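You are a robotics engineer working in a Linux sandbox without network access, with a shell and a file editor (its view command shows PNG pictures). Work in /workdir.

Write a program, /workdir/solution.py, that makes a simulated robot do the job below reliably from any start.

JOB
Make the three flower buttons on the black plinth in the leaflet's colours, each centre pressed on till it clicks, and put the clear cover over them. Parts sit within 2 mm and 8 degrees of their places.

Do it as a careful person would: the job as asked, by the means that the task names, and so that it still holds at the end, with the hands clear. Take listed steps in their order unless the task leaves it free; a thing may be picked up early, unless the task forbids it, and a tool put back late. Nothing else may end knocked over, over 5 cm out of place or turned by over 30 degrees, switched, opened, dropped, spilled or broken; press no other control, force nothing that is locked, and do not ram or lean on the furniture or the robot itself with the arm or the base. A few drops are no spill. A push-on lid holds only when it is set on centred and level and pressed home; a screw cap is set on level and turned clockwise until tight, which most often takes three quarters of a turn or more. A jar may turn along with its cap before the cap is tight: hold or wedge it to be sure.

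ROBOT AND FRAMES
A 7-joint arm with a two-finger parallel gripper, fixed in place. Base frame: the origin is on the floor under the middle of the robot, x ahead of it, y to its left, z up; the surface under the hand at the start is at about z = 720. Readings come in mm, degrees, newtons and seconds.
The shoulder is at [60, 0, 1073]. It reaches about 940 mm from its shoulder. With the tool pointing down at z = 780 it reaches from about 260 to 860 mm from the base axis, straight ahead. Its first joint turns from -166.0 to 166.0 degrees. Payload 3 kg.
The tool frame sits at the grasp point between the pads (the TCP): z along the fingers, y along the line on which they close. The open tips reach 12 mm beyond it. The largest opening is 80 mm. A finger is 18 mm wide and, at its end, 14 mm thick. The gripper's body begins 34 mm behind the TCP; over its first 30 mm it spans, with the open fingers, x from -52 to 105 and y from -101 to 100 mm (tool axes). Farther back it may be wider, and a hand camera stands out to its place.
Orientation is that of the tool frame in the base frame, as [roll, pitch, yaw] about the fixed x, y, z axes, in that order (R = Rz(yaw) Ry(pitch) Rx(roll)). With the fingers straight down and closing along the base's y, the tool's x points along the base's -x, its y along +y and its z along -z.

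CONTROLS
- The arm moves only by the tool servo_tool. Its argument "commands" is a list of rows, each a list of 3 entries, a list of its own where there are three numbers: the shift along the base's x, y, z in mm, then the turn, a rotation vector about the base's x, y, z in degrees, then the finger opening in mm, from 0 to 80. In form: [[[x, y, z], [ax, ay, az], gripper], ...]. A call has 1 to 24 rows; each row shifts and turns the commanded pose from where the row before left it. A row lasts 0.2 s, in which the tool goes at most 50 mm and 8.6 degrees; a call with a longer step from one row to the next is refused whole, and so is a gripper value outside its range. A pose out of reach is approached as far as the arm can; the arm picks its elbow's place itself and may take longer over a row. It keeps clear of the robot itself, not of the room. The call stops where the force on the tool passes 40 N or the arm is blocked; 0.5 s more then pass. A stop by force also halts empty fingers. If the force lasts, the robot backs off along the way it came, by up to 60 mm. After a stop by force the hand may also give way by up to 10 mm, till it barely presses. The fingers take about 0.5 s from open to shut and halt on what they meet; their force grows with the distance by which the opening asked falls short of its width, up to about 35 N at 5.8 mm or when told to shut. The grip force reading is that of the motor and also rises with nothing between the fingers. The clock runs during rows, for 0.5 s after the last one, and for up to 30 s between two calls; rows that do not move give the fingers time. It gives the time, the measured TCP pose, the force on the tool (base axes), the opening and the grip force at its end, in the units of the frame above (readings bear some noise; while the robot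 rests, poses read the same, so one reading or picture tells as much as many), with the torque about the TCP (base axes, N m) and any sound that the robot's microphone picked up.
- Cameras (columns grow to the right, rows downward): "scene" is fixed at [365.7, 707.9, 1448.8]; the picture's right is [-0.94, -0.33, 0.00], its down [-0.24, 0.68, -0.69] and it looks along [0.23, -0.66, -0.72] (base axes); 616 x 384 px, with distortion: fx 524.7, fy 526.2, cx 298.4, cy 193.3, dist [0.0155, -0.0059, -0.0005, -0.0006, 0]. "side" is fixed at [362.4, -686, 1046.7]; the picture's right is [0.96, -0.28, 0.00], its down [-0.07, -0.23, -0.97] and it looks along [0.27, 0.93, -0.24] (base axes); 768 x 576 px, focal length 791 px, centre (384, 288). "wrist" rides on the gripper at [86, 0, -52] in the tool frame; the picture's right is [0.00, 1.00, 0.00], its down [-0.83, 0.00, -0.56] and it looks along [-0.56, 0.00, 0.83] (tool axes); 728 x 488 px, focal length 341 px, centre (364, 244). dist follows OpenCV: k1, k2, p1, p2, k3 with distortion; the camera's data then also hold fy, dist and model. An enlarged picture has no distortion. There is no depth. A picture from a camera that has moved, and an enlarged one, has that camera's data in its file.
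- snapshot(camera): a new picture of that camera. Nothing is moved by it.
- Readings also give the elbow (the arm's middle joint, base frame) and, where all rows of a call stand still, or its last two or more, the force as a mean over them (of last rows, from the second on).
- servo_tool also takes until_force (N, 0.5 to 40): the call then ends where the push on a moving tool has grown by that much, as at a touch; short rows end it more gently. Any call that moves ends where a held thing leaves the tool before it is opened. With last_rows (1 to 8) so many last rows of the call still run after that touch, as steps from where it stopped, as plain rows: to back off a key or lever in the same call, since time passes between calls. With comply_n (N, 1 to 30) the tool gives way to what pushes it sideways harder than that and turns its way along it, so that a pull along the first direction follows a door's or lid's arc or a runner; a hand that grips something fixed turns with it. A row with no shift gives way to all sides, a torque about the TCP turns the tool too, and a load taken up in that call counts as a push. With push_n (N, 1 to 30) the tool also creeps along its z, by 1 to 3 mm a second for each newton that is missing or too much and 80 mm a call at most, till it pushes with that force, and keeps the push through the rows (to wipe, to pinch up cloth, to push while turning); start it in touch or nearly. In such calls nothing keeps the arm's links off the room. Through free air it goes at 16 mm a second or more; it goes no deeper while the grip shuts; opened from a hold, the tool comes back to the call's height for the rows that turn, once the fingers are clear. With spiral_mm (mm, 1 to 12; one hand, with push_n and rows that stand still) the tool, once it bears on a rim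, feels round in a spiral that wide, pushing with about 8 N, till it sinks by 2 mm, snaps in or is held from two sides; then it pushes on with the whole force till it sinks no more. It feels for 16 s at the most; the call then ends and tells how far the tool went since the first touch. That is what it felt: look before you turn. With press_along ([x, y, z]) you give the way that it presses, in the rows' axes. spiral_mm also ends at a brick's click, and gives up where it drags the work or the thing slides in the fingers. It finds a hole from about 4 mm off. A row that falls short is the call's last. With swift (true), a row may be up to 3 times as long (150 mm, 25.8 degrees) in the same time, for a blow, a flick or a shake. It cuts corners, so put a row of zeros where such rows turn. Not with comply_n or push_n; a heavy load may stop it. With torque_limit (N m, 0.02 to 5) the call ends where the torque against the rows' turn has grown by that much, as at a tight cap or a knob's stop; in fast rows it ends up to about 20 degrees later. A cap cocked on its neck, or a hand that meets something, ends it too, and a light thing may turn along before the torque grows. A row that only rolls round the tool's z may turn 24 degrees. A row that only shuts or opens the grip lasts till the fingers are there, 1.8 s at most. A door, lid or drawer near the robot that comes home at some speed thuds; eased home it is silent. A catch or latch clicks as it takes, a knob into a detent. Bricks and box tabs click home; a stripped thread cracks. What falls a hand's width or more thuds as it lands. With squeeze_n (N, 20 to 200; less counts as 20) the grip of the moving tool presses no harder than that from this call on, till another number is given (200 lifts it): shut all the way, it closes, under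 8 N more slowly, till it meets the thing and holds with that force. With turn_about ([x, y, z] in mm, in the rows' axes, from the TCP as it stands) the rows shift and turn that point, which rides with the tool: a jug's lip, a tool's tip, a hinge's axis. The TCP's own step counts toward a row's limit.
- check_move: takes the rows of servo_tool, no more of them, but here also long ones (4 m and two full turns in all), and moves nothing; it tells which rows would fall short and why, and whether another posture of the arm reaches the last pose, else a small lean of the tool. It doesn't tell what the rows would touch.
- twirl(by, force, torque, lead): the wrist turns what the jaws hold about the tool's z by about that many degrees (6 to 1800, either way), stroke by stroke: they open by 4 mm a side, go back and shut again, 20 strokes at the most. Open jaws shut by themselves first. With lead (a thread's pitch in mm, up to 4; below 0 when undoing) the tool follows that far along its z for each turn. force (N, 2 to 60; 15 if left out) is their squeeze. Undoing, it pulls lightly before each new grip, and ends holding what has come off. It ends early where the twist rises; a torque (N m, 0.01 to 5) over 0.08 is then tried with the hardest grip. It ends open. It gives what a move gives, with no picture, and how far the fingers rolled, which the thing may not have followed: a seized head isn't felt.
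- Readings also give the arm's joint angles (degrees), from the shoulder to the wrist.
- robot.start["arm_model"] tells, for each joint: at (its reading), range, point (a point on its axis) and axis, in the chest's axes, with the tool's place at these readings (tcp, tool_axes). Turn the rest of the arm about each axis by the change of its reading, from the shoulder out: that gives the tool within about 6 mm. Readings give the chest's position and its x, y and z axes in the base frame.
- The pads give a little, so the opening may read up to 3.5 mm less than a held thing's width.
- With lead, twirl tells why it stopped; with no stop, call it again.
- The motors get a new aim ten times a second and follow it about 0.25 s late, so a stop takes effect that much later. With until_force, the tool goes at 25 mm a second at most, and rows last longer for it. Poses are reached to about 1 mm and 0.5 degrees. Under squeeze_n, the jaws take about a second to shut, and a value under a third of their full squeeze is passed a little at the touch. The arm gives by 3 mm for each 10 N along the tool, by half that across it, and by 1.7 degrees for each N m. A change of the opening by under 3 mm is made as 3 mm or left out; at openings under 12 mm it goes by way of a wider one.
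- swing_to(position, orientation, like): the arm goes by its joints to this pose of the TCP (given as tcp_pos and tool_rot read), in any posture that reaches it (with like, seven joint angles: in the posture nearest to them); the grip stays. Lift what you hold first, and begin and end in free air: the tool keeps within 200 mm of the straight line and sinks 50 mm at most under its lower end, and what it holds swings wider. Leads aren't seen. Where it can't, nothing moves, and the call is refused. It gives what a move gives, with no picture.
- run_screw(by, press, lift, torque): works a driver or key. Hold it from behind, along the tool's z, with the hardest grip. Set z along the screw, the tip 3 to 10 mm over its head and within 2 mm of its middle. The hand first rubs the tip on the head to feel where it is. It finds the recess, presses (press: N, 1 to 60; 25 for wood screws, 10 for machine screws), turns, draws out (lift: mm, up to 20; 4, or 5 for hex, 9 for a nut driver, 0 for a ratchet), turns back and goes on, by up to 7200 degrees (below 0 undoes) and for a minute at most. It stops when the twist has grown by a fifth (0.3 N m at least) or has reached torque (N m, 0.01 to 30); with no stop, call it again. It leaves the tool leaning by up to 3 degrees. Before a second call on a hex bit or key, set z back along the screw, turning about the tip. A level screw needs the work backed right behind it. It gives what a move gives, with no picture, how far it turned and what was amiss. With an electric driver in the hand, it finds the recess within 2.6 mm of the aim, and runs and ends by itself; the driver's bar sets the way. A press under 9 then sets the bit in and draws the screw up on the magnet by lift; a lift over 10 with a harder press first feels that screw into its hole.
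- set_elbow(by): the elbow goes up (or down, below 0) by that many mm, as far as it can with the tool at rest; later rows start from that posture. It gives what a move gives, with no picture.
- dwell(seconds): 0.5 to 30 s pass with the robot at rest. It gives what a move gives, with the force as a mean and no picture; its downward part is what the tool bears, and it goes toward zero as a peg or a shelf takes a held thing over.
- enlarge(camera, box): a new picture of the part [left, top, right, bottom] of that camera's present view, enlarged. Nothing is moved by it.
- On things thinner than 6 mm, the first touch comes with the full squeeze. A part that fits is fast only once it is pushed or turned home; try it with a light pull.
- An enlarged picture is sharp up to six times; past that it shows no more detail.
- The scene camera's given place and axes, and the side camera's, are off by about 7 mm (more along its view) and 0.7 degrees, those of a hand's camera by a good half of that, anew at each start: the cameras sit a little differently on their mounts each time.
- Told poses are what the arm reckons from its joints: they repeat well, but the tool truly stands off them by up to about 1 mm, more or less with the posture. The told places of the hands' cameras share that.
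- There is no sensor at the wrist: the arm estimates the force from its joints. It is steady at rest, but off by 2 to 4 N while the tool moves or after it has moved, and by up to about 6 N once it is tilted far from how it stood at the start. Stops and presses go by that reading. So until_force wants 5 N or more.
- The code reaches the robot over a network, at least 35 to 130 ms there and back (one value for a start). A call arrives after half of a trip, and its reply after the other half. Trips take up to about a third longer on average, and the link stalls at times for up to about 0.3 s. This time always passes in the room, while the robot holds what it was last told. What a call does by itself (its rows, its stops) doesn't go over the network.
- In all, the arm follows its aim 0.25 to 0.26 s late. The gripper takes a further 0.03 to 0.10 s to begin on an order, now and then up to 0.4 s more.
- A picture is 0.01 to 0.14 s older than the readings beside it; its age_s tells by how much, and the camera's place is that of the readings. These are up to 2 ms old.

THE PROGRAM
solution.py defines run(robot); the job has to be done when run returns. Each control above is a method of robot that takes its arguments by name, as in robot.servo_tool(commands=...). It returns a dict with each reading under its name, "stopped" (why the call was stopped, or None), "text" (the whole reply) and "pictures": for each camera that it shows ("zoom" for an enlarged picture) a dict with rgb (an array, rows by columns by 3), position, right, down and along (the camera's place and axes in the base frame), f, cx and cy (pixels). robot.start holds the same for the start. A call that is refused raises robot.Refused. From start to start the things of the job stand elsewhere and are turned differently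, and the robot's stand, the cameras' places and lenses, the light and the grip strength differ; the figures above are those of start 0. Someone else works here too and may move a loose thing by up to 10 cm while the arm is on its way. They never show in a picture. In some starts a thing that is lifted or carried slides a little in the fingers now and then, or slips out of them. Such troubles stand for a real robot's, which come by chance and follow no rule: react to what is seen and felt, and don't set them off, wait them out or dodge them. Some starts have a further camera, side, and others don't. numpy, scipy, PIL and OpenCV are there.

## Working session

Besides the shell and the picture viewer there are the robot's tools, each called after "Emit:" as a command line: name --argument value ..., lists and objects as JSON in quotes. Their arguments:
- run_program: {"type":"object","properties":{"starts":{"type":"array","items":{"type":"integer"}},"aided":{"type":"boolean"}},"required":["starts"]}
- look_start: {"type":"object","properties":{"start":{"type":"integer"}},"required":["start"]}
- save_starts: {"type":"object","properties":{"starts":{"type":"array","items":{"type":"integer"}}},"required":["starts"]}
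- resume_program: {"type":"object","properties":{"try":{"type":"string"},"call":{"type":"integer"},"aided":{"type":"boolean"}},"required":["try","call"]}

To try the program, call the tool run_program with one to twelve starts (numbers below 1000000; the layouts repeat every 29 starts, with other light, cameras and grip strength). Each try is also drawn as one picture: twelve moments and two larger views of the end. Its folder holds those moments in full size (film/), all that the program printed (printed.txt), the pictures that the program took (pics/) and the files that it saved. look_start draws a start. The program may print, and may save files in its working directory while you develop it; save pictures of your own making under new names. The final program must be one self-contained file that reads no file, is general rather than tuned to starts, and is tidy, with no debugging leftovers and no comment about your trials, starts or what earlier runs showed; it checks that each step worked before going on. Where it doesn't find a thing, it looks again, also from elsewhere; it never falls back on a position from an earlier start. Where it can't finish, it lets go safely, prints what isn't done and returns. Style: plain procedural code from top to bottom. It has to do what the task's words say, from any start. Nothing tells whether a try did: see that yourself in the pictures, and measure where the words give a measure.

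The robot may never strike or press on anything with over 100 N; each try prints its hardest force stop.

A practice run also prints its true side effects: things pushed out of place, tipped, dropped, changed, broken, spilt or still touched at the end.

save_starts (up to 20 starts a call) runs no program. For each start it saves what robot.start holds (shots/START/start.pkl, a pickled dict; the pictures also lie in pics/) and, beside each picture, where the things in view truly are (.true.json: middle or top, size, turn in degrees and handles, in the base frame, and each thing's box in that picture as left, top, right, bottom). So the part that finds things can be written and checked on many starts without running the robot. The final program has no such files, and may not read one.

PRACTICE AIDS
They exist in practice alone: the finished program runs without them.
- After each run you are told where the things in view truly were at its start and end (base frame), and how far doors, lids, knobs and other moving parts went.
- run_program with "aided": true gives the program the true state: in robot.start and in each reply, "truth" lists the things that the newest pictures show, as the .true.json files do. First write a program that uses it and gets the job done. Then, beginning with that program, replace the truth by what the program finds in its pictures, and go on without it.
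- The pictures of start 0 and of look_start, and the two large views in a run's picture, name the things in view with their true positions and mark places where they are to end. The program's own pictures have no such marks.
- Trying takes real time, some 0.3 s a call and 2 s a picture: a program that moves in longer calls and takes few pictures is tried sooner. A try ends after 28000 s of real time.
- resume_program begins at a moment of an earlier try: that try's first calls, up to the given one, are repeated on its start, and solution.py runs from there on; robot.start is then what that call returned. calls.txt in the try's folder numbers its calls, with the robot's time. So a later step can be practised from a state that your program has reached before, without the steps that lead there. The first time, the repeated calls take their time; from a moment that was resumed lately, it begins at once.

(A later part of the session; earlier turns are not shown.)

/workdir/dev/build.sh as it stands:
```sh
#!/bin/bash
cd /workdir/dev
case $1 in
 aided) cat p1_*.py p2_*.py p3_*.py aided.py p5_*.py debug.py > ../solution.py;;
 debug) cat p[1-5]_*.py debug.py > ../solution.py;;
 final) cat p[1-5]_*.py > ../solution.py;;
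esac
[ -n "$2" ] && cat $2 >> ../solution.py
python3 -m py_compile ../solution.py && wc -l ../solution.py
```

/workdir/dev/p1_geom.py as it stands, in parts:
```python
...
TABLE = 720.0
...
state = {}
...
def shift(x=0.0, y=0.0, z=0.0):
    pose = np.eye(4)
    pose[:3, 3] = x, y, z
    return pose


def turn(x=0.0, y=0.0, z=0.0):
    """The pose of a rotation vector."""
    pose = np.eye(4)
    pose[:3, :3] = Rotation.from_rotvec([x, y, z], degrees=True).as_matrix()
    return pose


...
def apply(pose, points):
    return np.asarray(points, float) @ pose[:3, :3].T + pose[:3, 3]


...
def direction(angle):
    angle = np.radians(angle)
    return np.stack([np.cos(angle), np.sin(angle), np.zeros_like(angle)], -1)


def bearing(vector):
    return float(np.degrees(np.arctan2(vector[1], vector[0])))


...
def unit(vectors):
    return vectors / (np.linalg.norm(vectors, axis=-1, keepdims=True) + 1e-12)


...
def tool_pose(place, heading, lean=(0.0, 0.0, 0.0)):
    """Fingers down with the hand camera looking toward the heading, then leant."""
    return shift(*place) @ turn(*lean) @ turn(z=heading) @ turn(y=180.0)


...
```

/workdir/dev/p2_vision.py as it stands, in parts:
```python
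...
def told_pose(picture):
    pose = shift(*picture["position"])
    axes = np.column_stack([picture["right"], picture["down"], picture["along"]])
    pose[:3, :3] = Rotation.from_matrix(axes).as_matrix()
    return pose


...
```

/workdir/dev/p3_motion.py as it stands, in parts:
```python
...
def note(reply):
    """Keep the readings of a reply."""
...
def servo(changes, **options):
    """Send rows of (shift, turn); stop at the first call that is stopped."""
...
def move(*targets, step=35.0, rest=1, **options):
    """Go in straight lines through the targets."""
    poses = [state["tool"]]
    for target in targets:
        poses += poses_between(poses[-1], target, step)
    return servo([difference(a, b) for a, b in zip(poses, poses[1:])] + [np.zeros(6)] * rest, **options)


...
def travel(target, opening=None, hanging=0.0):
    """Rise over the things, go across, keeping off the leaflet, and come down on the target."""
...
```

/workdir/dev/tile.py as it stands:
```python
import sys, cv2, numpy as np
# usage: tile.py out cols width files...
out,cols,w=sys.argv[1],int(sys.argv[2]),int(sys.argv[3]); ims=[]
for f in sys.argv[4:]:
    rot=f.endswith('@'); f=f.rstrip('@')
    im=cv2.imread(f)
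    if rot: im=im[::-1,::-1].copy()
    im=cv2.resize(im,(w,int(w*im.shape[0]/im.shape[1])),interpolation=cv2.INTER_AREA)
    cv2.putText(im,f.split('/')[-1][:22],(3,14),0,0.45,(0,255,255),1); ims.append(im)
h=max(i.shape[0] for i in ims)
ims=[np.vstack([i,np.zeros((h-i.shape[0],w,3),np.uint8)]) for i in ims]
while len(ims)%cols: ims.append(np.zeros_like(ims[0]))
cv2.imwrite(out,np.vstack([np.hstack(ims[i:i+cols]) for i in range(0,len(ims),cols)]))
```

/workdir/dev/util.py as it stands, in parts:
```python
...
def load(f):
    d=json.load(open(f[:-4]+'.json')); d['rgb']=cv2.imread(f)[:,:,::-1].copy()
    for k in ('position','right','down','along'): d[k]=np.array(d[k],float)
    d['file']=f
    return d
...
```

View /workdir/dev/m.png

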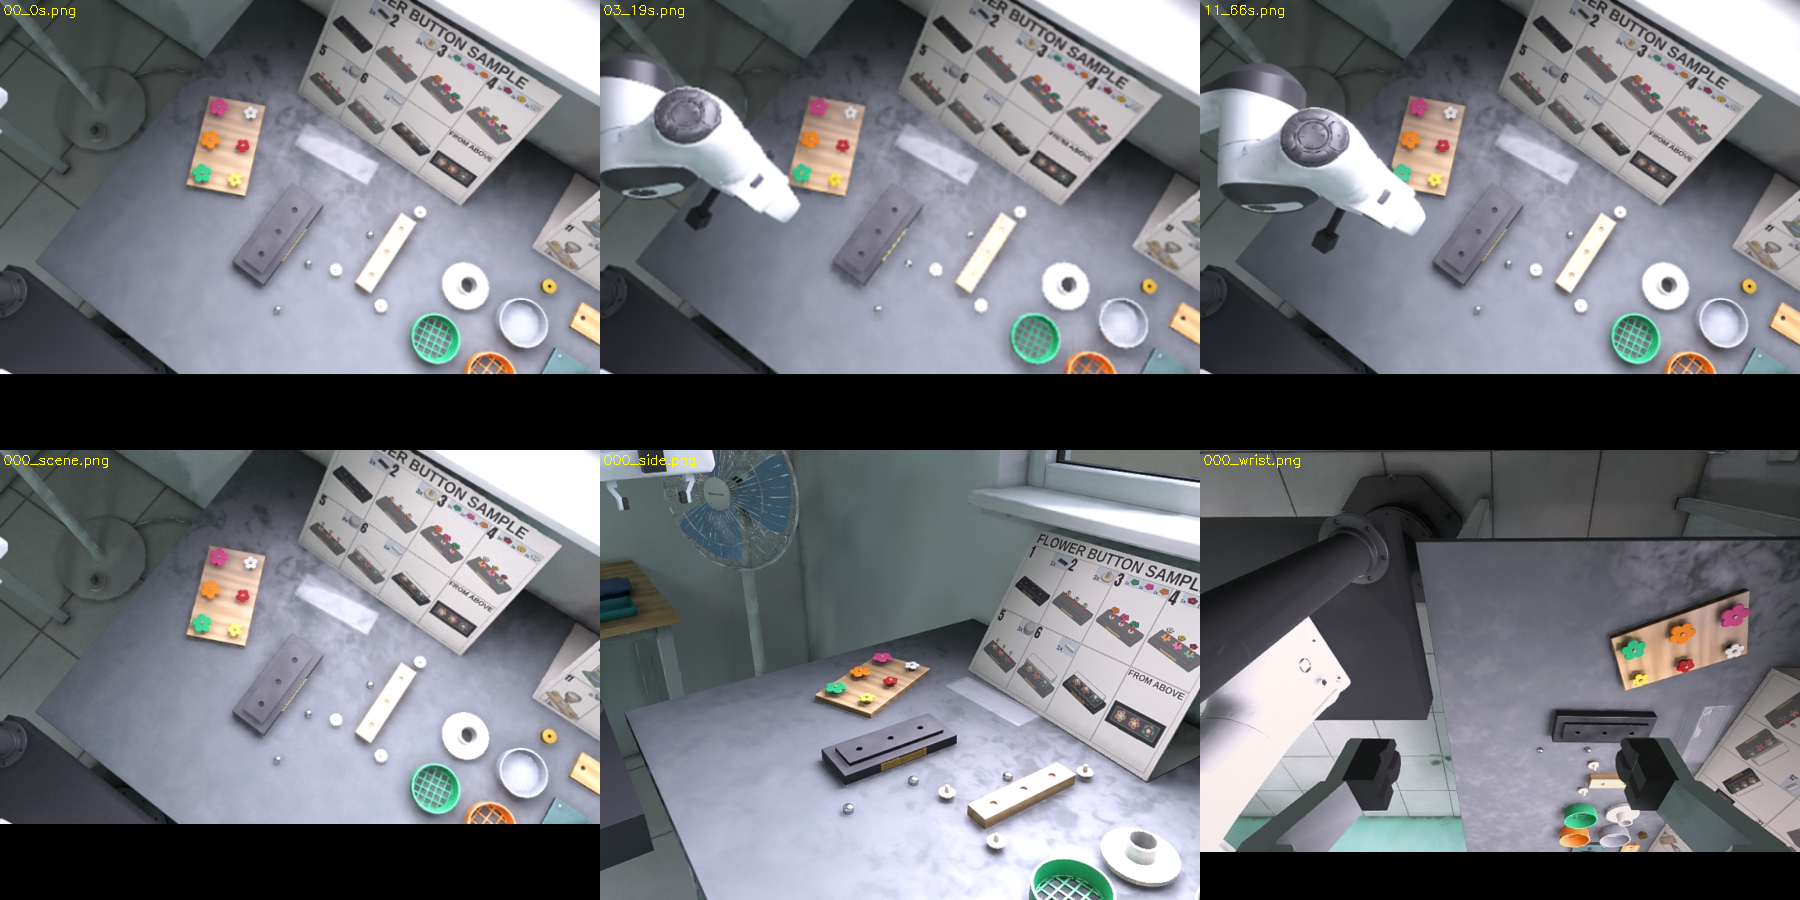

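```bash
cd /workdir; python3 - <<'E'
import pickle,numpy as np
for s in list(range(0,40,3))+[35]:
    d=pickle.load(open(f'/workdir/shots/{s}/start.pkl','rb'))
    c=d['pictures']['scene']; aim=c['position']+c['along']*(720-c['position'][2])/c['along'][2]
    print(s,np.round(c['position']),np.round(aim[:2]),d['joint angles'],d['elbow'])
E
grep -l "out of reach" runs/01[2-4]*/log.txt
cat > dev/t2.py <<'E'

def run(robot):
    state.clear(); state.update(robot=robot, clicks=0, grip=80.0)
    note(robot.start)
    scene = robot.start["pictures"]["scene"]
    aim = scene["position"] + scene["along"] * (TABLE - scene["position"][2]) / scene["along"][2]
    b = bearing(aim)
    def swing(p):
        r = robot.swing_to(position=[float(v) for v in p[:3, 3]], orientation=[float(v) for v in Rotation.from_matrix(p[:3, :3]).as_euler("xyz", degrees=True)], like=[bearing(p[:3, 3]), 0, 0, 130, 0, 50, 0])
        note(r); print("swing", r["t"], r["tcp_pos"], r["joint angles"], r["elbow"], r["text"].split("\n")[-1][:200])
    first = True
    for turned, radius, z in ((24, 470, 990), (0, 470, 990), (-22, 470, 990), (-20, 690, 960), (0, 690, 960), (20, 690, 960), (-40, 400, 800), (40, 400, 800)):
        p = tool_pose(radius * direction(b + turned) + [0, 0, z], b + turned)
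        if first: swing(p); first = False
        else:
            r = travel(p, 80.0); print(r["tcp_pos"], r["joint angles"], r["elbow"], r["stopped"], [l for l in r["text"].split("\n") if "reach" in l])
    print(list(r.keys()))
E
dev/build.sh aided /workdir/dev/t2.py
```

```text
0 [ 366.  708. 1449.] [596.  45.] [5.5, -7.7, -9.5, 144.1, -1.8, 43.6, -2.6] [98.9, -10.0, 1396.9]
3 [ 351.  239. 1624.] [696. 122.] [6.9, -16.7, -22.2, 146.3, -8.2, 49.5, -9.0] [46.0, -32.9, 1398.0]
6 [ 327.  441. 1733.] [165. 665.] [55.4, -40.6, 58.7, 136.7, 35.9, 71.2, 93.6] [-96.1, -102.0, 1340.9]
9 [ 316. -100. 1726.] [631. 201.] [69.7, -12.9, 0.9, 138.1, 0.2, 54.8, 70.5] [62.0, 10.0, 1398.8]
12 [ 348.  313. 1640.] [736. 138.] [47.8, 2.1, 0.4, 131.2, 0.0, 46.6, 48.1] [123.0, 70.0, 1386.0]
15 [ 376.   12. 1637.] [719.  26.] [14.6, -22.5, 1.3, 156.0, 0.7, 46.5, 15.3] [16.0, -10.1, 1396.0]
18 [ 485.  -76. 1757.] [729.  49.] [57.5, -7.2, 0.1, 134.9, 0.0, 52.3, 57.6] [83.1, 36.0, 1397.0]
21 [ 669.  219. 1713.] [588. 158.] [2.0, -14.0, 1.5, 140.9, 0.6, 53.0, 3.1] [64.0, 1.9, 1399.9]
24 [ 396.  122. 1671.] [684. 330.] [-5.6, -24.1, -0.9, 154.1, -0.5, 50.1, -6.2] [6.0, 4.0, 1395.0]
27 [ 336.  138. 1709.] [589.  97.] [-14.3, -34.8, -1.1, 158.8, -0.8, 55.9, -14.8] [-48.9, 26.0, 1379.9]
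30 [ 314.  117. 1708.] [624. 135.] [47.8, -9.7, 0.1, 134.3, 0.0, 55.5, 47.9] [78.9, 21.0, 1398.1]
33 [ 521.  -18. 1668.] [752.  34.] [5.9, -20.4, 0.4, 148.6, 0.2, 51.7, 6.2] [27.9, -3.1, 1398.0]
36 [ 389.  149. 1710.] [632. 217.] [48.5, -6.1, 0.4, 135.5, 0.1, 50.6, 48.9] [91.9, 37.0, 1396.0]
39 [ 298.  -53. 1702.] [660. 235.] [42.0, -7.6, 0.0, 128.6, 0.0, 59.0, 42.0] [90.2, 27.2, 1396.9]
35 [ 366.  431. 1676.] [142. 675.] [59.6, -11.2, 30.0, 133.7, 6.7, 56.3, 85.4] [28.9, 28.1, 1397.1]
runs/012_start6/log.txt
954 ../solution.py
```

Emit:
run_program --starts '[6]'

```text
start 6: the program crashed; ended at 0 s after 1 calls; force stops 0; side effects: none; picture: runs/015_start6/film.png
truly, at the start (base frame, mm): sample plinth middle [198.0, 572.0, 733.0], turned 89.0 degrees; button back middle [443.0, 573.0, 730.0], turned 77.0 degrees; large orange petal ring middle [-32.0, 650.0, 742.0], turned 24.0 degrees; small white petal ring middle [0.0, 748.0, 742.0], turned 55.0 degrees; button back middle [408.0, 776.0, 730.0], turned -165.0 degrees; large pink petal ring middle [-63.0, 719.0, 742.0], turned 41.0 degrees; small yellow petal ring middle [61.0, 611.0, 742.0], turned 72.0 degrees; button back middle [333.0, 580.0, 730.0], turned -17.0 degrees; large green petal ring middle [-2.0, 583.0, 742.0], turned 58.0 degrees; small red petal ring middle [30.0, 679.0, 742.0], turned 89.0 degrees; clear cover middle [202.0, 773.0, 737.0], turned 5.0 degrees; button centre middle [282.0, 558.0, 725.0], turned -145.0 degrees; button centre middle [283.0, 451.0, 725.0], turned -37.0 degrees; button centre middle [350.0, 678.0, 725.0], turned 15.0 degrees
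truly, at the end (base frame, mm): sample plinth middle [198.0, 572.0, 733.0], turned 89.0 degrees; button back middle [443.0, 573.0, 730.0], turned 77.0 degrees; large orange petal ring middle [-32.0, 650.0, 742.0], turned 24.0 degrees; small white petal ring middle [0.0, 748.0, 742.0], turned 55.0 degrees; button back middle [408.0, 776.0, 730.0], turned -165.0 degrees; large pink petal ring middle [-63.0, 719.0, 742.0], turned 41.0 degrees; small yellow petal ring middle [61.0, 611.0, 742.0], turned 72.0 degrees; button back middle [333.0, 580.0, 730.0], turned -17.0 degrees; large green petal ring middle [-2.0, 583.0, 742.0], turned 58.0 degrees; small red petal ring middle [30.0, 679.0, 742.0], turned 89.0 degrees; clear cover middle [202.0, 773.0, 737.0], turned 5.0 degrees; button centre middle [282.0, 558.0, 725.0], turned -145.0 degrees; button centre middle [283.0, 451.0, 725.0], turned -37.0 degrees; button centre middle [350.0, 678.0, 725.0], turned 15.0 degrees
Traceback (most recent call last):
  File "solution.py", line 951, in run
    if first: swing(p); first = False
              ~~~~~^^^
  File "solution.py", line 946, in swing
    r = robot.swing_to(position=[float(v) for v in p[:3, 3]], orientation=[float(v) for v in Rotation.from_matrix(p[:3, :3]).as_euler("xyz", degrees=True)], like=[bearing(p[:3, 3]), 0, 0, 130, 0, 50, 0])
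Refused: it found no way there; nothing moved
```

View /workdir/shots/6/pics/000_wrist.png

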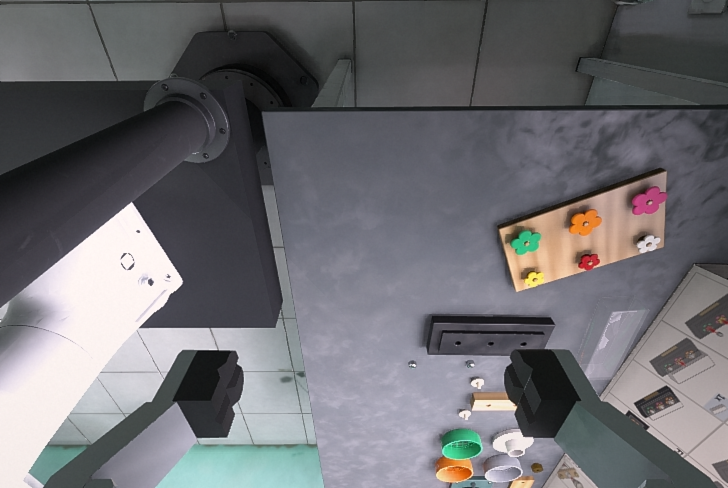

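View /workdir/shots/35/pics/000_wrist.png

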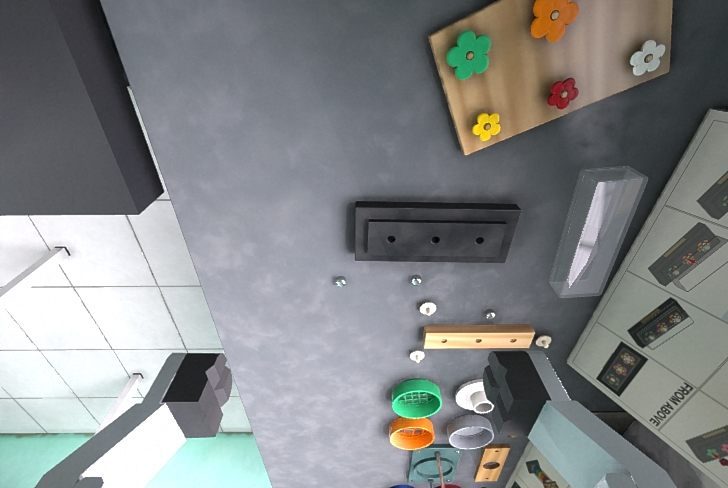

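Emit:
save_starts --starts '[64,93,122,151,180,209,238,267,296,325]'

```text
shots/64: start.pkl, pics/000_scene.true.json, pics/000_wrist.true.json, pics/000_side.true.json
shots/93: start.pkl, pics/000_scene.true.json, pics/000_wrist.true.json, pics/000_side.true.json
shots/122: start.pkl, pics/000_scene.true.json, pics/000_wrist.true.json, pics/000_side.true.json
shots/151: start.pkl, pics/000_scene.true.json, pics/000_wrist.true.json, pics/000_side.true.json
shots/180: start.pkl, pics/000_scene.true.json, pics/000_wrist.true.json, pics/000_side.true.json
shots/209: start.pkl, pics/000_scene.true.json, pics/000_wrist.true.json, pics/000_side.true.json
shots/238: start.pkl, pics/000_scene.true.json, pics/000_wrist.true.json, pics/000_side.true.json
shots/267: start.pkl, pics/000_scene.true.json, pics/000_wrist.true.json, pics/000_side.true.json
shots/296: start.pkl, pics/000_scene.true.json, pics/000_wrist.true.json, pics/000_side.true.json
shots/325: start.pkl, pics/000_scene.true.json, pics/000_wrist.true.json, pics/000_side.true.json
```

```bash
cd /workdir; python3 - <<'E'
import pickle,numpy as np
for s in [6,35,64, 93, 122, 151, 180, 209, 238, 267, 296, 325]:
    d=pickle.load(open(f'/workdir/shots/{s}/start.pkl','rb'))
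    c=d['pictures']['scene']; aim=c['position']+c['along']*(720-c['position'][2])/c['along'][2]
    print(s,np.round(c['position']),np.round(aim[:2]),d['tcp_pos'],d['joint angles'],d['elbow'])
E
cat > dev/t2.py <<'E'

def run(robot):
    state.clear(); state.update(robot=robot, clicks=0, grip=80.0)
    note(robot.start)
    def say(w, r): print(w, r["tcp_pos"], r["joint angles"], r["elbow"], r["stopped"], [l[-90:] for l in r["text"].split("\n") if "reach" in l or "elbow " in l])
    def swing(p, like):
        try:
            r = robot.swing_to(position=[float(v) for v in p[:3, 3]], orientation=[float(v) for v in Rotation.from_matrix(p[:3, :3]).as_euler("xyz", degrees=True)], **like)
            note(r); say("swing", r); return True
        except robot.Refused as e: print("refused", p[:3, 3], like, e)
    r = note(robot.set_elbow(by=100)); say("elbow", r)
    r = travel(tool_pose((100, 460, 990), 77), 80.0); say("travel", r); print(list(r.keys()))
    r = note(robot.set_elbow(by=100)); say("elbow", r)
    r = travel(tool_pose((100, 460, 990), 77), 80.0); say("travel", r)
    swing(tool_pose((100, 460, 990), 77), {}) or swing(tool_pose((100, 460, 1100), 77), {})
    swing(tool_pose((250, 400, 990), 57), {"like": [57, 0, 0, 130, 0, 50, 0]})
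    r = travel(tool_pose((-100, 690, 960), 97), 80.0); say("travel", r)
    r = travel(tool_pose((-60, 600, 760+20), 97), 80.0); say("travel", r)
    r = travel(tool_pose((300, 600, 860), 60), 80.0); say("travel", r)
E
dev/build.sh aided /workdir/dev/t2.py
```

```text
6 [ 327.  441. 1733.] [165. 665.] [-174.0, 367.0, 1074.2] [55.4, -40.6, 58.7, 136.7, 35.9, 71.2, 93.6] [-96.1, -102.0, 1340.9]
35 [ 366.  431. 1676.] [142. 675.] [55.7, 480.2, 1044.3] [59.6, -11.2, 30.0, 133.7, 6.7, 56.3, 85.4] [28.9, 28.1, 1397.1]
64 [ 133.  422. 1694.] [181. 638.] [281.1, 400.0, 968.5] [60.9, -6.9, 0.2, 143.3, 0.0, 43.4, 61.1] [80.9, 39.0, 1397.1]
93 [  58.  282. 1643.] [190. 676.] [420.7, 369.3, 992.8] [45.6, 0.3, 0.1, 130.6, 0.0, 49.1, 45.7] [118.9, 60.0, 1389.2]
122 [ 338.  334. 1657.] [182. 677.] [117.8, 355.9, 1062.8] [78.7, -33.1, 2.0, 151.9, 1.1, 61.2, 79.9] [37.0, -101.1, 1383.1]
151 [ 186.  409. 1693.] [188. 635.] [198.7, 347.9, 1010.7] [67.1, -26.1, 1.2, 154.8, 0.7, 51.3, 67.7] [32.9, -58.9, 1392.9]
180 [ 204.  402. 1691.] [191. 610.] [115.4, 389.0, 970.0] [77.4, -18.0, 4.6, 154.4, 2.1, 43.6, 80.3] [49.2, -16.9, 1398.8]
209 [ 288.  466. 1696.] [188. 643.] [35.4, 500.9, 1049.9] [54.5, -8.2, 37.3, 129.4, 5.9, 57.2, 88.3] [30.9, 45.1, 1395.0]
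238 [ 412.  384. 1653.] [149. 695.] [210.9, 341.0, 1002.1] [65.0, -25.5, 1.2, 155.7, 0.6, 49.8, 65.6] [31.9, -54.9, 1393.9]
267 [ 410.  394. 1656.] [135. 676.] [57.9, 470.9, 999.4] [68.2, -8.3, 21.9, 138.8, 4.0, 49.0, 87.1] [43.0, 40.0, 1397.1]
296 [ 370.  366. 1660.] [146. 686.] [-77.5, 403.1, 1034.3] [83.2, -20.3, 24.9, 144.1, 10.3, 55.0, 100.8] [21.2, -34.9, 1395.1]
325 [ 113.  265. 1690.] [188. 661.] [-185.5, 366.0, 1022.1] [53.7, -37.3, 65.7, 140.2, 38.4, 63.1, 94.5] [-97.9, -88.1, 1344.9]
956 ../solution.py
```

Emit:
run_program --starts '[6]' --aided true

```text
start 6: the program ran to its end; ended at 10 s after 10 calls; force stops 0; side effects: none; picture: runs/017_start6/film.png
truly, at the start (base frame, mm): sample plinth middle [198.0, 572.0, 733.0], turned 89.0 degrees; button back middle [443.0, 573.0, 730.0], turned 77.0 degrees; large orange petal ring middle [-32.0, 650.0, 742.0], turned 24.0 degrees; small white petal ring middle [0.0, 748.0, 742.0], turned 55.0 degrees; button back middle [408.0, 776.0, 730.0], turned -165.0 degrees; large pink petal ring middle [-63.0, 719.0, 742.0], turned 41.0 degrees; small yellow petal ring middle [61.0, 611.0, 742.0], turned 72.0 degrees; button back middle [333.0, 580.0, 730.0], turned -17.0 degrees; large green petal ring middle [-2.0, 583.0, 742.0], turned 58.0 degrees; small red petal ring middle [30.0, 679.0, 742.0], turned 89.0 degrees; clear cover middle [202.0, 773.0, 737.0], turned 5.0 degrees; button centre middle [282.0, 558.0, 725.0], turned -145.0 degrees; button centre middle [283.0, 451.0, 725.0], turned -37.0 degrees; button centre middle [350.0, 678.0, 725.0], turned 15.0 degrees
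truly, at the end (base frame, mm): sample plinth middle [198.0, 572.0, 733.0], turned 89.0 degrees; button back middle [443.0, 573.0, 730.0], turned 77.0 degrees; large orange petal ring middle [-32.0, 650.0, 742.0], turned 24.0 degrees; small white petal ring middle [0.0, 748.0, 742.0], turned 55.0 degrees; button back middle [408.0, 776.0, 730.0], turned -165.0 degrees; large pink petal ring middle [-63.0, 719.0, 742.0], turned 41.0 degrees; small yellow petal ring middle [61.0, 611.0, 742.0], turned 72.0 degrees; button back middle [333.0, 580.0, 730.0], turned -17.0 degrees; large green petal ring middle [-2.0, 583.0, 742.0], turned 58.0 degrees; small red petal ring middle [30.0, 679.0, 742.0], turned 89.0 degrees; clear cover middle [202.0, 773.0, 737.0], turned 5.0 degrees; button centre middle [282.0, 558.0, 725.0], turned -145.0 degrees; button centre middle [283.0, 451.0, 725.0], turned -37.0 degrees; button centre middle [350.0, 678.0, 725.0], turned 15.0 degrees; peg board middle [-2.0, 664.0, 733.0], turned 24.0 degrees
elbow [-174.2, 367.0, 1074.1] [60.2, -36.2, 55.5, 137.2, 31.5, 68.5, 97.2] [-72.9, -94.9, 1355.9] None ['out of reach, approached as far as the arm can: row 1']
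travel [-74.6, 401.0, 1043.7] [20.9, -78.0, 66.1, 137.7, 64.2, 96.3, 31.1] [-249.0, -36.9, 1172.1] None [" can: row 5 (row 5: the arm would meet the robot's body; short by 27.0 mm and 7.0 degrees)"]
['stopped', 'text', 't', 'tcp_pos', 'tool_rot', 'ft_force', 'moment', 'opening', 'finger_force', 'joint angles', 'elbow', 'out of reach, approached as far as the arm can', "joints allow a turn about the tool's z of", 'chest position', 'chest axes', 'truth', 'pictures']
elbow [-74.6, 400.9, 1043.7] [21.0, -78.0, 66.1, 137.7, 64.2, 96.3, 31.2] [-249.1, -37.8, 1171.1] None ['out of reach, approached as far as the arm can: row 1']
travel [-74.6, 400.9, 1043.7] [21.0, -78.0, 66.1, 137.7, 64.2, 96.3, 31.2] [-249.1, -37.8, 1171.1] None [" can: row 1 (row 1: the arm would meet the robot's body; short by 27.0 mm and 7.0 degrees)"]
refused [100. 460. 990.] {} it found no way there; nothing moved
refused [ 100.  460. 1100.] {} it found no way there; nothing moved
refused [250. 400. 990.] {'like': [57, 0, 0, 130, 0, 50, 0]} it found no way there; nothing moved
travel [-87.8, 554.9, 998.7] [-4.4, -78.3, 79.7, 112.1, 75.2, 95.0, -2.9] [-239.2, 105.0, 1152.1] None [" can: row 6 (row 6: the arm would meet the robot's body; short by 20.0 mm and 5.0 degrees)"]
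travel [-80.9, 565.7, 948.4] [-6.8, -87.5, 81.2, 112.5, 84.4, 97.0, -12.5] [-242.9, 118.2, 1098.9] None ["m can: row 2 (row 2: the arm would meet the robot's body; short by 9.0 mm and 1.0 degrees)"]
travel [-81.2, 565.6, 948.6] [-6.8, -87.5, 81.2, 112.6, 84.4, 97.0, -12.4] [-242.9, 118.2, 1098.9] None [" can: row 1 (row 1: the arm would meet the robot's body; short by 33.0 mm and 1.0 degrees)"]
```

```bash
cd /workdir; cat > dev/t2.py <<'E'

def run(robot):
    state.clear(); state.update(robot=robot, clicks=0, grip=80.0)
    note(robot.start)
    def say(w, r): print(w, r["tcp_pos"], r["joint angles"], r["elbow"], r["stopped"], [l[-90:] for l in r["text"].split("\n") if "reach" in l or "elbow " in l])
    def chk(name, *rows):
        r = robot.check_move(commands=[[list(map(float, s)), [0, 0, float(a)], 80] for s, a in rows]); print(name, r["text"][:170].replace("\n", " "))
    for h in (0, 100, 200, 300):
        chk(("up", h), ((0, 0, h), 0), ((400, 0, 0), 0))
    for h in (0, 150):
        chk(("out", h), ((0, 200, h), 0), ((400, 0, 0), 0))
        chk(("turn", h), ((0, 0, h), 90), ((400, 0, 0), 0))
        chk(("turn-", h), ((0, 0, h), -20), ((400, 0, 0), 0))
    for p, like in ((tool_pose((250, 400, 1100), 57), {"like": [57, 0, 0, 130, 0, 50, 0]}), (tool_pose((0, 450, 1250), 0), {}), (tool_pose((100, 460, 1250), 77), {}), (tool_pose((0, 400, 1074), 0), {})):
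        try:
            r = robot.swing_to(position=[float(v) for v in p[:3, 3]], orientation=[float(v) for v in Rotation.from_matrix(p[:3, :3]).as_euler("xyz", degrees=True)], **like)
            note(r); say("swing", r); break
        except robot.Refused as e: print("refused", p[:3, 3], like, e)
    r = move(shift(z=200) @ state["tool"]); say("up", r)
    r = move(shift(x=400) @ state["tool"]); say("across", r)
E
dev/build.sh aided /workdir/dev/t2.py
```

```text
957 ../solution.py
```

Emit:
run_program --starts '[6]' --aided true

```text
start 6: the program ran to its end; ended at 6 s after 16 calls; force stops 0; side effects: none; picture: runs/018_start6/film.png
truly, at the start (base frame, mm): sample plinth middle [198.0, 572.0, 733.0], turned 89.0 degrees; button back middle [443.0, 573.0, 730.0], turned 77.0 degrees; large orange petal ring middle [-32.0, 650.0, 742.0], turned 24.0 degrees; small white petal ring middle [0.0, 748.0, 742.0], turned 55.0 degrees; button back middle [408.0, 776.0, 730.0], turned -165.0 degrees; large pink petal ring middle [-63.0, 719.0, 742.0], turned 41.0 degrees; small yellow petal ring middle [61.0, 611.0, 742.0], turned 72.0 degrees; button back middle [333.0, 580.0, 730.0], turned -17.0 degrees; large green petal ring middle [-2.0, 583.0, 742.0], turned 58.0 degrees; small red petal ring middle [30.0, 679.0, 742.0], turned 89.0 degrees; clear cover middle [202.0, 773.0, 737.0], turned 5.0 degrees; button centre middle [282.0, 558.0, 725.0], turned -145.0 degrees; button centre middle [283.0, 451.0, 725.0], turned -37.0 degrees; button centre middle [350.0, 678.0, 725.0], turned 15.0 degrees
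truly, at the end (base frame, mm): sample plinth middle [198.0, 572.0, 733.0], turned 89.0 degrees; button back middle [443.0, 573.0, 730.0], turned 77.0 degrees; large orange petal ring middle [-32.0, 650.0, 742.0], turned 24.0 degrees; small white petal ring middle [0.0, 748.0, 742.0], turned 55.0 degrees; button back middle [408.0, 776.0, 730.0], turned -165.0 degrees; large pink petal ring middle [-63.0, 719.0, 742.0], turned 41.0 degrees; small yellow petal ring middle [61.0, 611.0, 742.0], turned 72.0 degrees; button back middle [333.0, 580.0, 730.0], turned -17.0 degrees; large green petal ring middle [-2.0, 583.0, 742.0], turned 58.0 degrees; small red petal ring middle [30.0, 679.0, 742.0], turned 89.0 degrees; clear cover middle [202.0, 773.0, 737.0], turned 5.0 degrees; button centre middle [282.0, 558.0, 725.0], turned -145.0 degrees; button centre middle [283.0, 451.0, 725.0], turned -37.0 degrees; button centre middle [350.0, 678.0, 725.0], turned 15.0 degrees
('up', 0) would fall short: row 2 (row 2: the arm would meet the robot's body; short by 280.0 mm and 0.0 degrees; another posture of the arm reaches the last pose)
('up', 100) would fall short: row 2 (row 2: the arm would meet the robot's body; short by 300.0 mm and 0.0 degrees; another posture of the arm reaches the last pose)
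('up', 200) would fall short: row 1, 2 (row 1: the arm would meet the robot's body; short by 48.0 mm and 0.0 degrees; another posture of the arm reaches the last pose)
('up', 300) would fall short: row 1, 2 (row 1: the arm would meet the robot's body; short by 148.0 mm and 0.0 degrees; another posture of the arm reaches the last pose)
('out', 0) would fall short: row 2 (row 2: the arm would meet the robot's body; short by 398.0 mm and 0.0 degrees; another posture of the arm reaches the last pose)
('turn', 0) would fall short: row 2 (row 2: the arm would meet the robot's body; short by 280.0 mm and 0.0 degrees; another posture of the arm reaches the last pose)
('turn-', 0) would fall short: row 2 (row 2: the arm would meet the robot's body; short by 278.0 mm and 0.0 degrees; another posture of the arm reaches the last pose)
('out', 150) would fall short: row 1, 2 (row 1: the arm would meet the robot's body; short by 42.0 mm and 0.0 degrees; another posture of the arm reaches the last pose)
('turn', 150) would fall short: row 2 (row 2: the arm would meet the robot's body; short by 313.0 mm and 0.0 degrees; another posture of the arm reaches the last pose)
('turn-', 150) would fall short: row 2 (row 2: the arm would meet the robot's body; short by 309.0 mm and 0.0 degrees; another posture of the arm reaches the last pose)
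refused [ 250.  400. 1100.] {'like': [57, 0, 0, 130, 0, 50, 0]} it found no way there; nothing moved
refused [   0.  450. 1250.] {} it found no way there; nothing moved
refused [ 100.  460. 1250.] {} it found no way there; nothing moved
refused [   0.  400. 1074.] {} it found no way there; nothing moved
up [-174.1, 366.6, 1226.9] [54.7, -40.2, 48.3, 117.3, 28.7, 91.6, 96.3] [-84.0, -96.1, 1350.0] None [" can: row 5 (row 5: the arm would meet the robot's body; short by 14.0 mm and 0.0 degrees)"]
across [-73.5, 366.7, 1226.6] [1.0, -86.1, 41.1, 117.9, 58.0, 129.2, 49.7] [-252.0, 49.1, 1156.1] None [" can: row 4 (row 4: the arm would meet the robot's body; short by 33.0 mm and 0.0 degrees)"]
```

```bash
cd /workdir; cat > dev/t2.py <<'E'

def run(robot):
    state.clear(); state.update(robot=robot, clicks=0, grip=80.0)
    note(robot.start)
    def say(w, r): print(w, r["tcp_pos"], r["tool_rot"], r["joint angles"], r["stopped"], [l[-90:] for l in r["text"].split("\n") if "reach" in l])
    say("out", move(shift(-60, 130, 0) @ state["tool"]))
    say("tilt", servo([np.array([0, 0, 0, -7.0, 0, 0])] * 10))
    robot.snapshot(camera="wrist")
    say("roll", servo([np.r_[0, 0, 0, state["tool"][:3, 2] * 7.0]] * 12))
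    robot.snapshot(camera="wrist")
    say("roll", servo([np.r_[0, 0, 0, state["tool"][:3, 2] * 7.0]] * 12))
    robot.snapshot(camera="wrist")
E
dev/build.sh aided /workdir/dev/t2.py
```

```text
949 ../solution.py
```

Emit:
run_program --starts '[6]' --aided true

```text
start 6: the program ran to its end; ended at 7 s after 7 calls; force stops 0; side effects: none; picture: runs/019_start6/film.png
truly, at the start (base frame, mm): sample plinth middle [198.0, 572.0, 733.0], turned 89.0 degrees; button back middle [443.0, 573.0, 730.0], turned 77.0 degrees; large orange petal ring middle [-32.0, 650.0, 742.0], turned 24.0 degrees; small white petal ring middle [0.0, 748.0, 742.0], turned 55.0 degrees; button back middle [408.0, 776.0, 730.0], turned -165.0 degrees; large pink petal ring middle [-63.0, 719.0, 742.0], turned 41.0 degrees; small yellow petal ring middle [61.0, 611.0, 742.0], turned 72.0 degrees; button back middle [333.0, 580.0, 730.0], turned -17.0 degrees; large green petal ring middle [-2.0, 583.0, 742.0], turned 58.0 degrees; small red petal ring middle [30.0, 679.0, 742.0], turned 89.0 degrees; clear cover middle [202.0, 773.0, 737.0], turned 5.0 degrees; button centre middle [282.0, 558.0, 725.0], turned -145.0 degrees; button centre middle [283.0, 451.0, 725.0], turned -37.0 degrees; button centre middle [350.0, 678.0, 725.0], turned 15.0 degrees
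truly, at the end (base frame, mm): sample plinth middle [198.0, 572.0, 733.0], turned 89.0 degrees; button back middle [443.0, 573.0, 730.0], turned 77.0 degrees; large orange petal ring middle [-32.0, 650.0, 742.0], turned 24.0 degrees; small white petal ring middle [0.0, 748.0, 742.0], turned 55.0 degrees; button back middle [408.0, 776.0, 730.0], turned -165.0 degrees; large pink petal ring middle [-63.0, 719.0, 742.0], turned 41.0 degrees; small yellow petal ring middle [61.0, 611.0, 742.0], turned 72.0 degrees; button back middle [333.0, 580.0, 730.0], turned -17.0 degrees; large green petal ring middle [-2.0, 583.0, 742.0], turned 58.0 degrees; small red petal ring middle [30.0, 679.0, 742.0], turned 89.0 degrees; clear cover middle [202.0, 773.0, 737.0], turned 5.0 degrees; button centre middle [282.0, 558.0, 725.0], turned -145.0 degrees; button centre middle [283.0, 451.0, 725.0], turned -37.0 degrees; button centre middle [350.0, 678.0, 725.0], turned 15.0 degrees
out [-234.1, 497.1, 1074.1] [-180.0, 0.1, 179.9] [14.4, -51.8, 84.3, 107.9, 51.8, 83.4, 86.9] None []
tilt [-234.4, 496.9, 1073.8] [-162.8, 0.1, -179.9] [-3.8, -72.8, 76.0, 90.9, 68.9, 120.1, 79.8] None ["m can: row 3 (row 3: the arm would meet the robot's body; short by 0.0 mm and 3.0 degrees)"]
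roll [-234.3, 497.2, 1074.0] [-166.8, 11.2, 140.3] [-7.2, -82.3, 68.3, 90.2, 77.7, 128.4, 118.5] None [' row 7 (row 7: joint 7 at its end (1 is at the shoulder); short by 0.0 mm and 7.0 degrees)']
roll [-234.3, 497.2, 1074.2] [-166.7, 11.2, 140.4] [-7.2, -82.2, 68.3, 90.2, 77.7, 128.4, 118.5] None [' row 1 (row 1: joint 7 at its end (1 is at the shoulder); short by 0.0 mm and 7.0 degrees)']
```

```bash
cd /workdir; python3 dev/tile.py dev/m.png 3 600 $(ls runs/019_start6/pics/*wrist.png | tail -3)
```

```text
(no output)
```

View /workdir/dev/m.png

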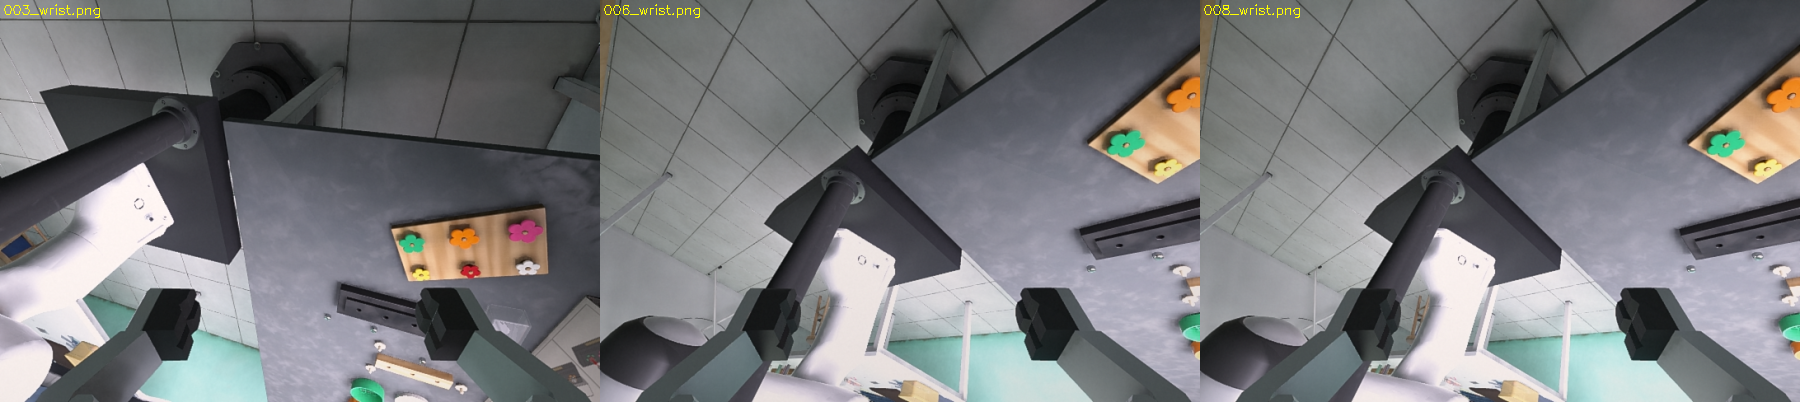

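```bash
cd /workdir; cat > dev/t3.py <<'E'
exec(open('/workdir/dev/off.py').read())
def ray(f,u):
    d=json.load(open(f)); P=told_pose(d); r=P[:3,:3]@np.array([(u[0]-364)/d['f'],(u[1]-244)/d['f'],1]); return P[:3,3],unit(r)
k=728/600
R=[ray('/workdir/shots/6/pics/000_wrist.json',(187,121)),ray('/workdir/runs/019_start6/pics/003_wrist.json',(176*k,123*k)),ray('/workdir/runs/019_start6/pics/006_wrist.json',(243*k,187*k))]
A=sum(np.eye(3)-np.outer(r,r) for o,r in R); b=sum((np.eye(3)-np.outer(r,r))@o for o,r in R); p=np.linalg.solve(A,b); print(p,[np.linalg.norm(np.cross(p-o,r)) for o,r in R])
R2=[ray('/workdir/shots/6/pics/000_wrist.json',(0,240)),ray('/workdir/runs/019_start6/pics/003_wrist.json',(0,210*k)),ray('/workdir/runs/019_start6/pics/006_wrist.json',(190*k,285*k))]
N=[unit(np.cross(a[1],b[1])) for a,b in zip(R,R2)]; print(np.linalg.svd(np.array(N))[2][-1], [n[2] for n in N])
m=pickle.load(open('/workdir/shots/6/start.pkl','rb'))['arm_model']
def fk(q):
    T=np.eye(4); out=[]
    for i in range(7):
        p=np.array(m['point'][i])+[0,0,1073]; out.append((apply(T,p),T[:3,:3]@m['axis'][i]))
        T=T@shift(*p)@turn(*np.array(m['axis'][i])*(q[i]-m['at'][i]))@shift(*-p)
    return out
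for q in ([55.4,-40.6,58.7,136.7,35.9,71.2,93.6],[20.9,-78.0,66.1,137.7,64.2,96.3,31.1],[-4.4,-78.3,79.7,112.1,75.2,95.0,-2.9],[-6.8,-87.5,81.2,112.5,84.4,97.0,-12.5],[1.0,-86.1,41.1,117.9,58.0,129.2,49.7],[54.7,-40.2,48.3,117.3,28.7,91.6,96.3],[-3.8,-72.8,76.0,90.9,68.9,120.1,79.8],[14.4,-51.8,84.3,107.9,51.8,83.4,86.9],[83.2,-20.3,24.9,144.1,10.3,55.0,100.8],[53.7,-37.3,65.7,140.2,38.4,63.1,94.5]):
    o=fk(q); w,a=o[4]; 
    t=((p[:2]-w[:2])@a[:2])/(a[:2]@a[:2]); c=w+t*a
    print('elbow',o[3][0],'wrist',w,'forearm nearest mast',c,'side dist %.0f'%np.cross(unit(a[:2]),p[:2]-w[:2]))
E
python3 dev/t3.py 2>&1 | grep -v -i deprec
```

```text
  print('elbow',o[3][0],'wrist',w,'forearm nearest mast',c,'side dist %.0f'%np.cross(unit(a[:2]),p[:2]-w[:2]))
[-162.46  175.16  743.65] [np.float64(0.815063352744577), np.float64(2.1278252091627268), np.float64(2.6062668756438536)]
[0.   0.01 1.  ] [np.float64(0.0055805532815178405), np.float64(0.000473810889785622), np.float64(0.0038405192406681782)]
elbow [ -96.33 -102.45 1340.82] wrist [-168.94  278.79 1280.89] forearm nearest mast [-162.4   175.17 1316.05] side dist 0
elbow [-249.18  -37.3  1171.39] wrist [-119.4   324.8  1250.43] forearm nearest mast [-196.59  195.54 1233.32] side dist -40
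elbow [-239.31  104.47 1151.51] wrist [-129.66  477.68 1205.4 ] forearm nearest mast [-262.98  229.07 1181.07] side dist -114
elbow [-243.27  118.3  1099.38] wrist [-125.3   488.66 1155.31] forearm nearest mast [-269.85  236.81 1118.87] side dist -124
elbow [-251.94   48.81 1156.53] wrist [-130.36  299.4  1433.35] forearm nearest mast [-205.17  211.51 1339.08] side dist -56
elbow [ -83.92  -96.65 1349.79] wrist [-165.24  278.2  1433.96] forearm nearest mast [-153.99  176.1  1430.75] side dist 9
elbow [-230.01   99.52 1185.5 ] wrist [-250.56  475.46 1297.07] forearm nearest mast [-294.36  195.82 1231.29] side dist -134
elbow [-196.05   19.04 1274.84] wrist [-239.38  409.29 1280.85] forearm nearest mast [-252.12  180.15 1307.61] side dist -90
elbow [  20.85  -35.05 1395.34] wrist [ -61.01  316.57 1240.84] forearm nearest mast [ -38.6   198.71 1325.21] side dist 126
elbow [ -97.99  -88.04 1344.94] wrist [-178.23  278.57 1229.34] forearm nearest mast [-170.    174.57 1282.14] side dist -8
```

```bash
cd /workdir; cat > dev/t2.py <<'E'

def run(robot):
    state.clear(); state.update(robot=robot, clicks=0, grip=80.0)
    note(robot.start)
    def say(w, r): print(w, r["tcp_pos"], r["tool_rot"], r["joint angles"], r["stopped"], [l[-90:] for l in r["text"].split("\n") if "reach" in l])
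    say("out", servo([np.array([-25, -10, 5, 0, 0, 0])] * 10))
    say("tilt", servo([np.array([0, 0, 5, 0, -7.0, 0])] * 9))
    robot.snapshot(camera="wrist")
    say("tilt", servo([np.array([0, 0, 20, 0, -7.0, 0])] * 4))
    robot.snapshot(camera="wrist")
E
dev/build.sh aided /workdir/dev/t2.py
```

```text
947 ../solution.py
```

Emit:
run_program --starts '[6]' --aided true

```text
start 6: the program ran to its end; ended at 6 s after 5 calls; force stops 0; side effects: none; picture: runs/020_start6/film.png
truly, at the start (base frame, mm): sample plinth middle [198.0, 572.0, 733.0], turned 89.0 degrees; button back middle [443.0, 573.0, 730.0], turned 77.0 degrees; large orange petal ring middle [-32.0, 650.0, 742.0], turned 24.0 degrees; small white petal ring middle [0.0, 748.0, 742.0], turned 55.0 degrees; button back middle [408.0, 776.0, 730.0], turned -165.0 degrees; large pink petal ring middle [-63.0, 719.0, 742.0], turned 41.0 degrees; small yellow petal ring middle [61.0, 611.0, 742.0], turned 72.0 degrees; button back middle [333.0, 580.0, 730.0], turned -17.0 degrees; large green petal ring middle [-2.0, 583.0, 742.0], turned 58.0 degrees; small red petal ring middle [30.0, 679.0, 742.0], turned 89.0 degrees; clear cover middle [202.0, 773.0, 737.0], turned 5.0 degrees; button centre middle [282.0, 558.0, 725.0], turned -145.0 degrees; button centre middle [283.0, 451.0, 725.0], turned -37.0 degrees; button centre middle [350.0, 678.0, 725.0], turned 15.0 degrees
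truly, at the end (base frame, mm): sample plinth middle [198.0, 572.0, 733.0], turned 89.0 degrees; button back middle [443.0, 573.0, 730.0], turned 77.0 degrees; large orange petal ring middle [-32.0, 650.0, 742.0], turned 24.0 degrees; small white petal ring middle [0.0, 748.0, 742.0], turned 55.0 degrees; button back middle [408.0, 776.0, 730.0], turned -165.0 degrees; large pink petal ring middle [-63.0, 719.0, 742.0], turned 41.0 degrees; small yellow petal ring middle [61.0, 611.0, 742.0], turned 72.0 degrees; button back middle [333.0, 580.0, 730.0], turned -17.0 degrees; large green petal ring middle [-2.0, 583.0, 742.0], turned 58.0 degrees; small red petal ring middle [30.0, 679.0, 742.0], turned 89.0 degrees; clear cover middle [202.0, 773.0, 737.0], turned 5.0 degrees; button centre middle [282.0, 558.0, 725.0], turned -145.0 degrees; button centre middle [283.0, 451.0, 725.0], turned -37.0 degrees; button centre middle [350.0, 678.0, 725.0], turned 15.0 degrees
out [-424.4, 267.3, 1124.7] [179.8, 0.1, 179.9] [49.1, -52.2, 76.2, 107.9, 49.9, 89.4, 116.8] None []
tilt [-423.9, 267.6, 1169.2] [-180.0, 63.0, -180.0] [6.9, -74.8, 82.8, 39.3, 20.4, 146.8, 101.9] None []
tilt [-423.5, 266.6, 1179.1] [179.6, 66.4, 179.8] [0.1, -70.7, 96.8, 26.9, 9.2, 152.1, 105.0] None [' far as the arm can: row 1 (row 1: the arm is stretched; short by 10.0 mm and 4.0 degrees)']
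```

```bash
cd /workdir; python3 dev/tile.py dev/m.png 2 728 $(ls runs/020_start6/pics/*wrist.png | tail -2 | sed 's/$/@/')
```

```text
(no output)
```

View /workdir/dev/m.png

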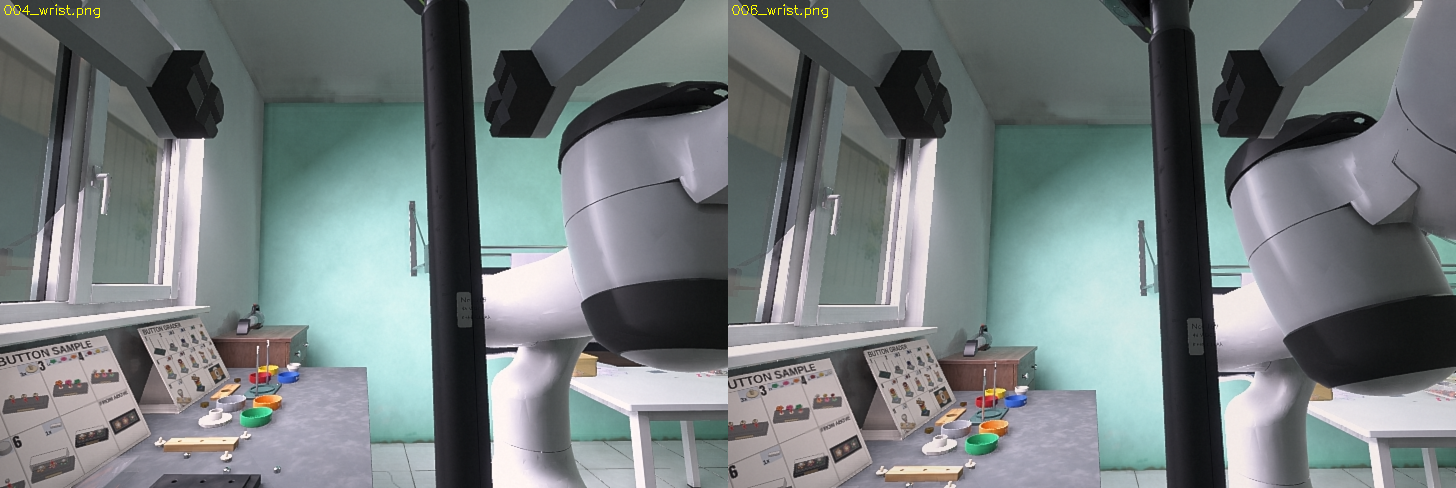

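```bash
cd /workdir; cat > dev/t2.py <<'E'

def run(robot):
    import time, re
    state.clear(); state.update(robot=robot, clicks=0, grip=80.0)
    note(robot.start)
    rng = np.random.default_rng(0); t0 = time.time()
    here = state["tool"][:3, 3]
    def chk(path):
        P = np.array([np.r_[here, 0, 0, 0]] + path); D = np.diff(P, axis=0)
        try: r = robot.check_move(commands=[[[float(v) for v in d[:3]], [float(v) for v in d[3:]], 80] for d in D])
        except robot.Refused as e: return "refused " + str(e)
        return r["text"]
    f = open("log.txt", "w")
    good = [[]]
    for i in range(400):
        base = good[int(len(good) * rng.random() ** 0.4)]
        if len(base) >= 6: continue
        last = base[-1] if base else np.r_[here, 0, 0, 0]
        p = last + np.r_[rng.normal(size=3) * [150, 150, 120] + ([-80, -100, 80] if last[1] > 50 and last[0] < 0 else [120, -30, 20]), 0, 0, rng.normal() * 30]
        p[2] = max(p[2], 1050)
        if np.hypot(*p[:2]) > 520: continue
        p = np.round(p, -1)
        t = chk(base + [p]); ok = "every row is in reach" in t
        print(ok, [q[[0, 1, 2, 5]].tolist() for q in base + [p]], "" if ok else t[:140].replace("\n", " "), file=f, flush=True)
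        if ok: good.append(base + [p])
    print(time.time() - t0, len(good))
E
dev/build.sh aided /workdir/dev/t2.py
```

```text
963 ../solution.py
```

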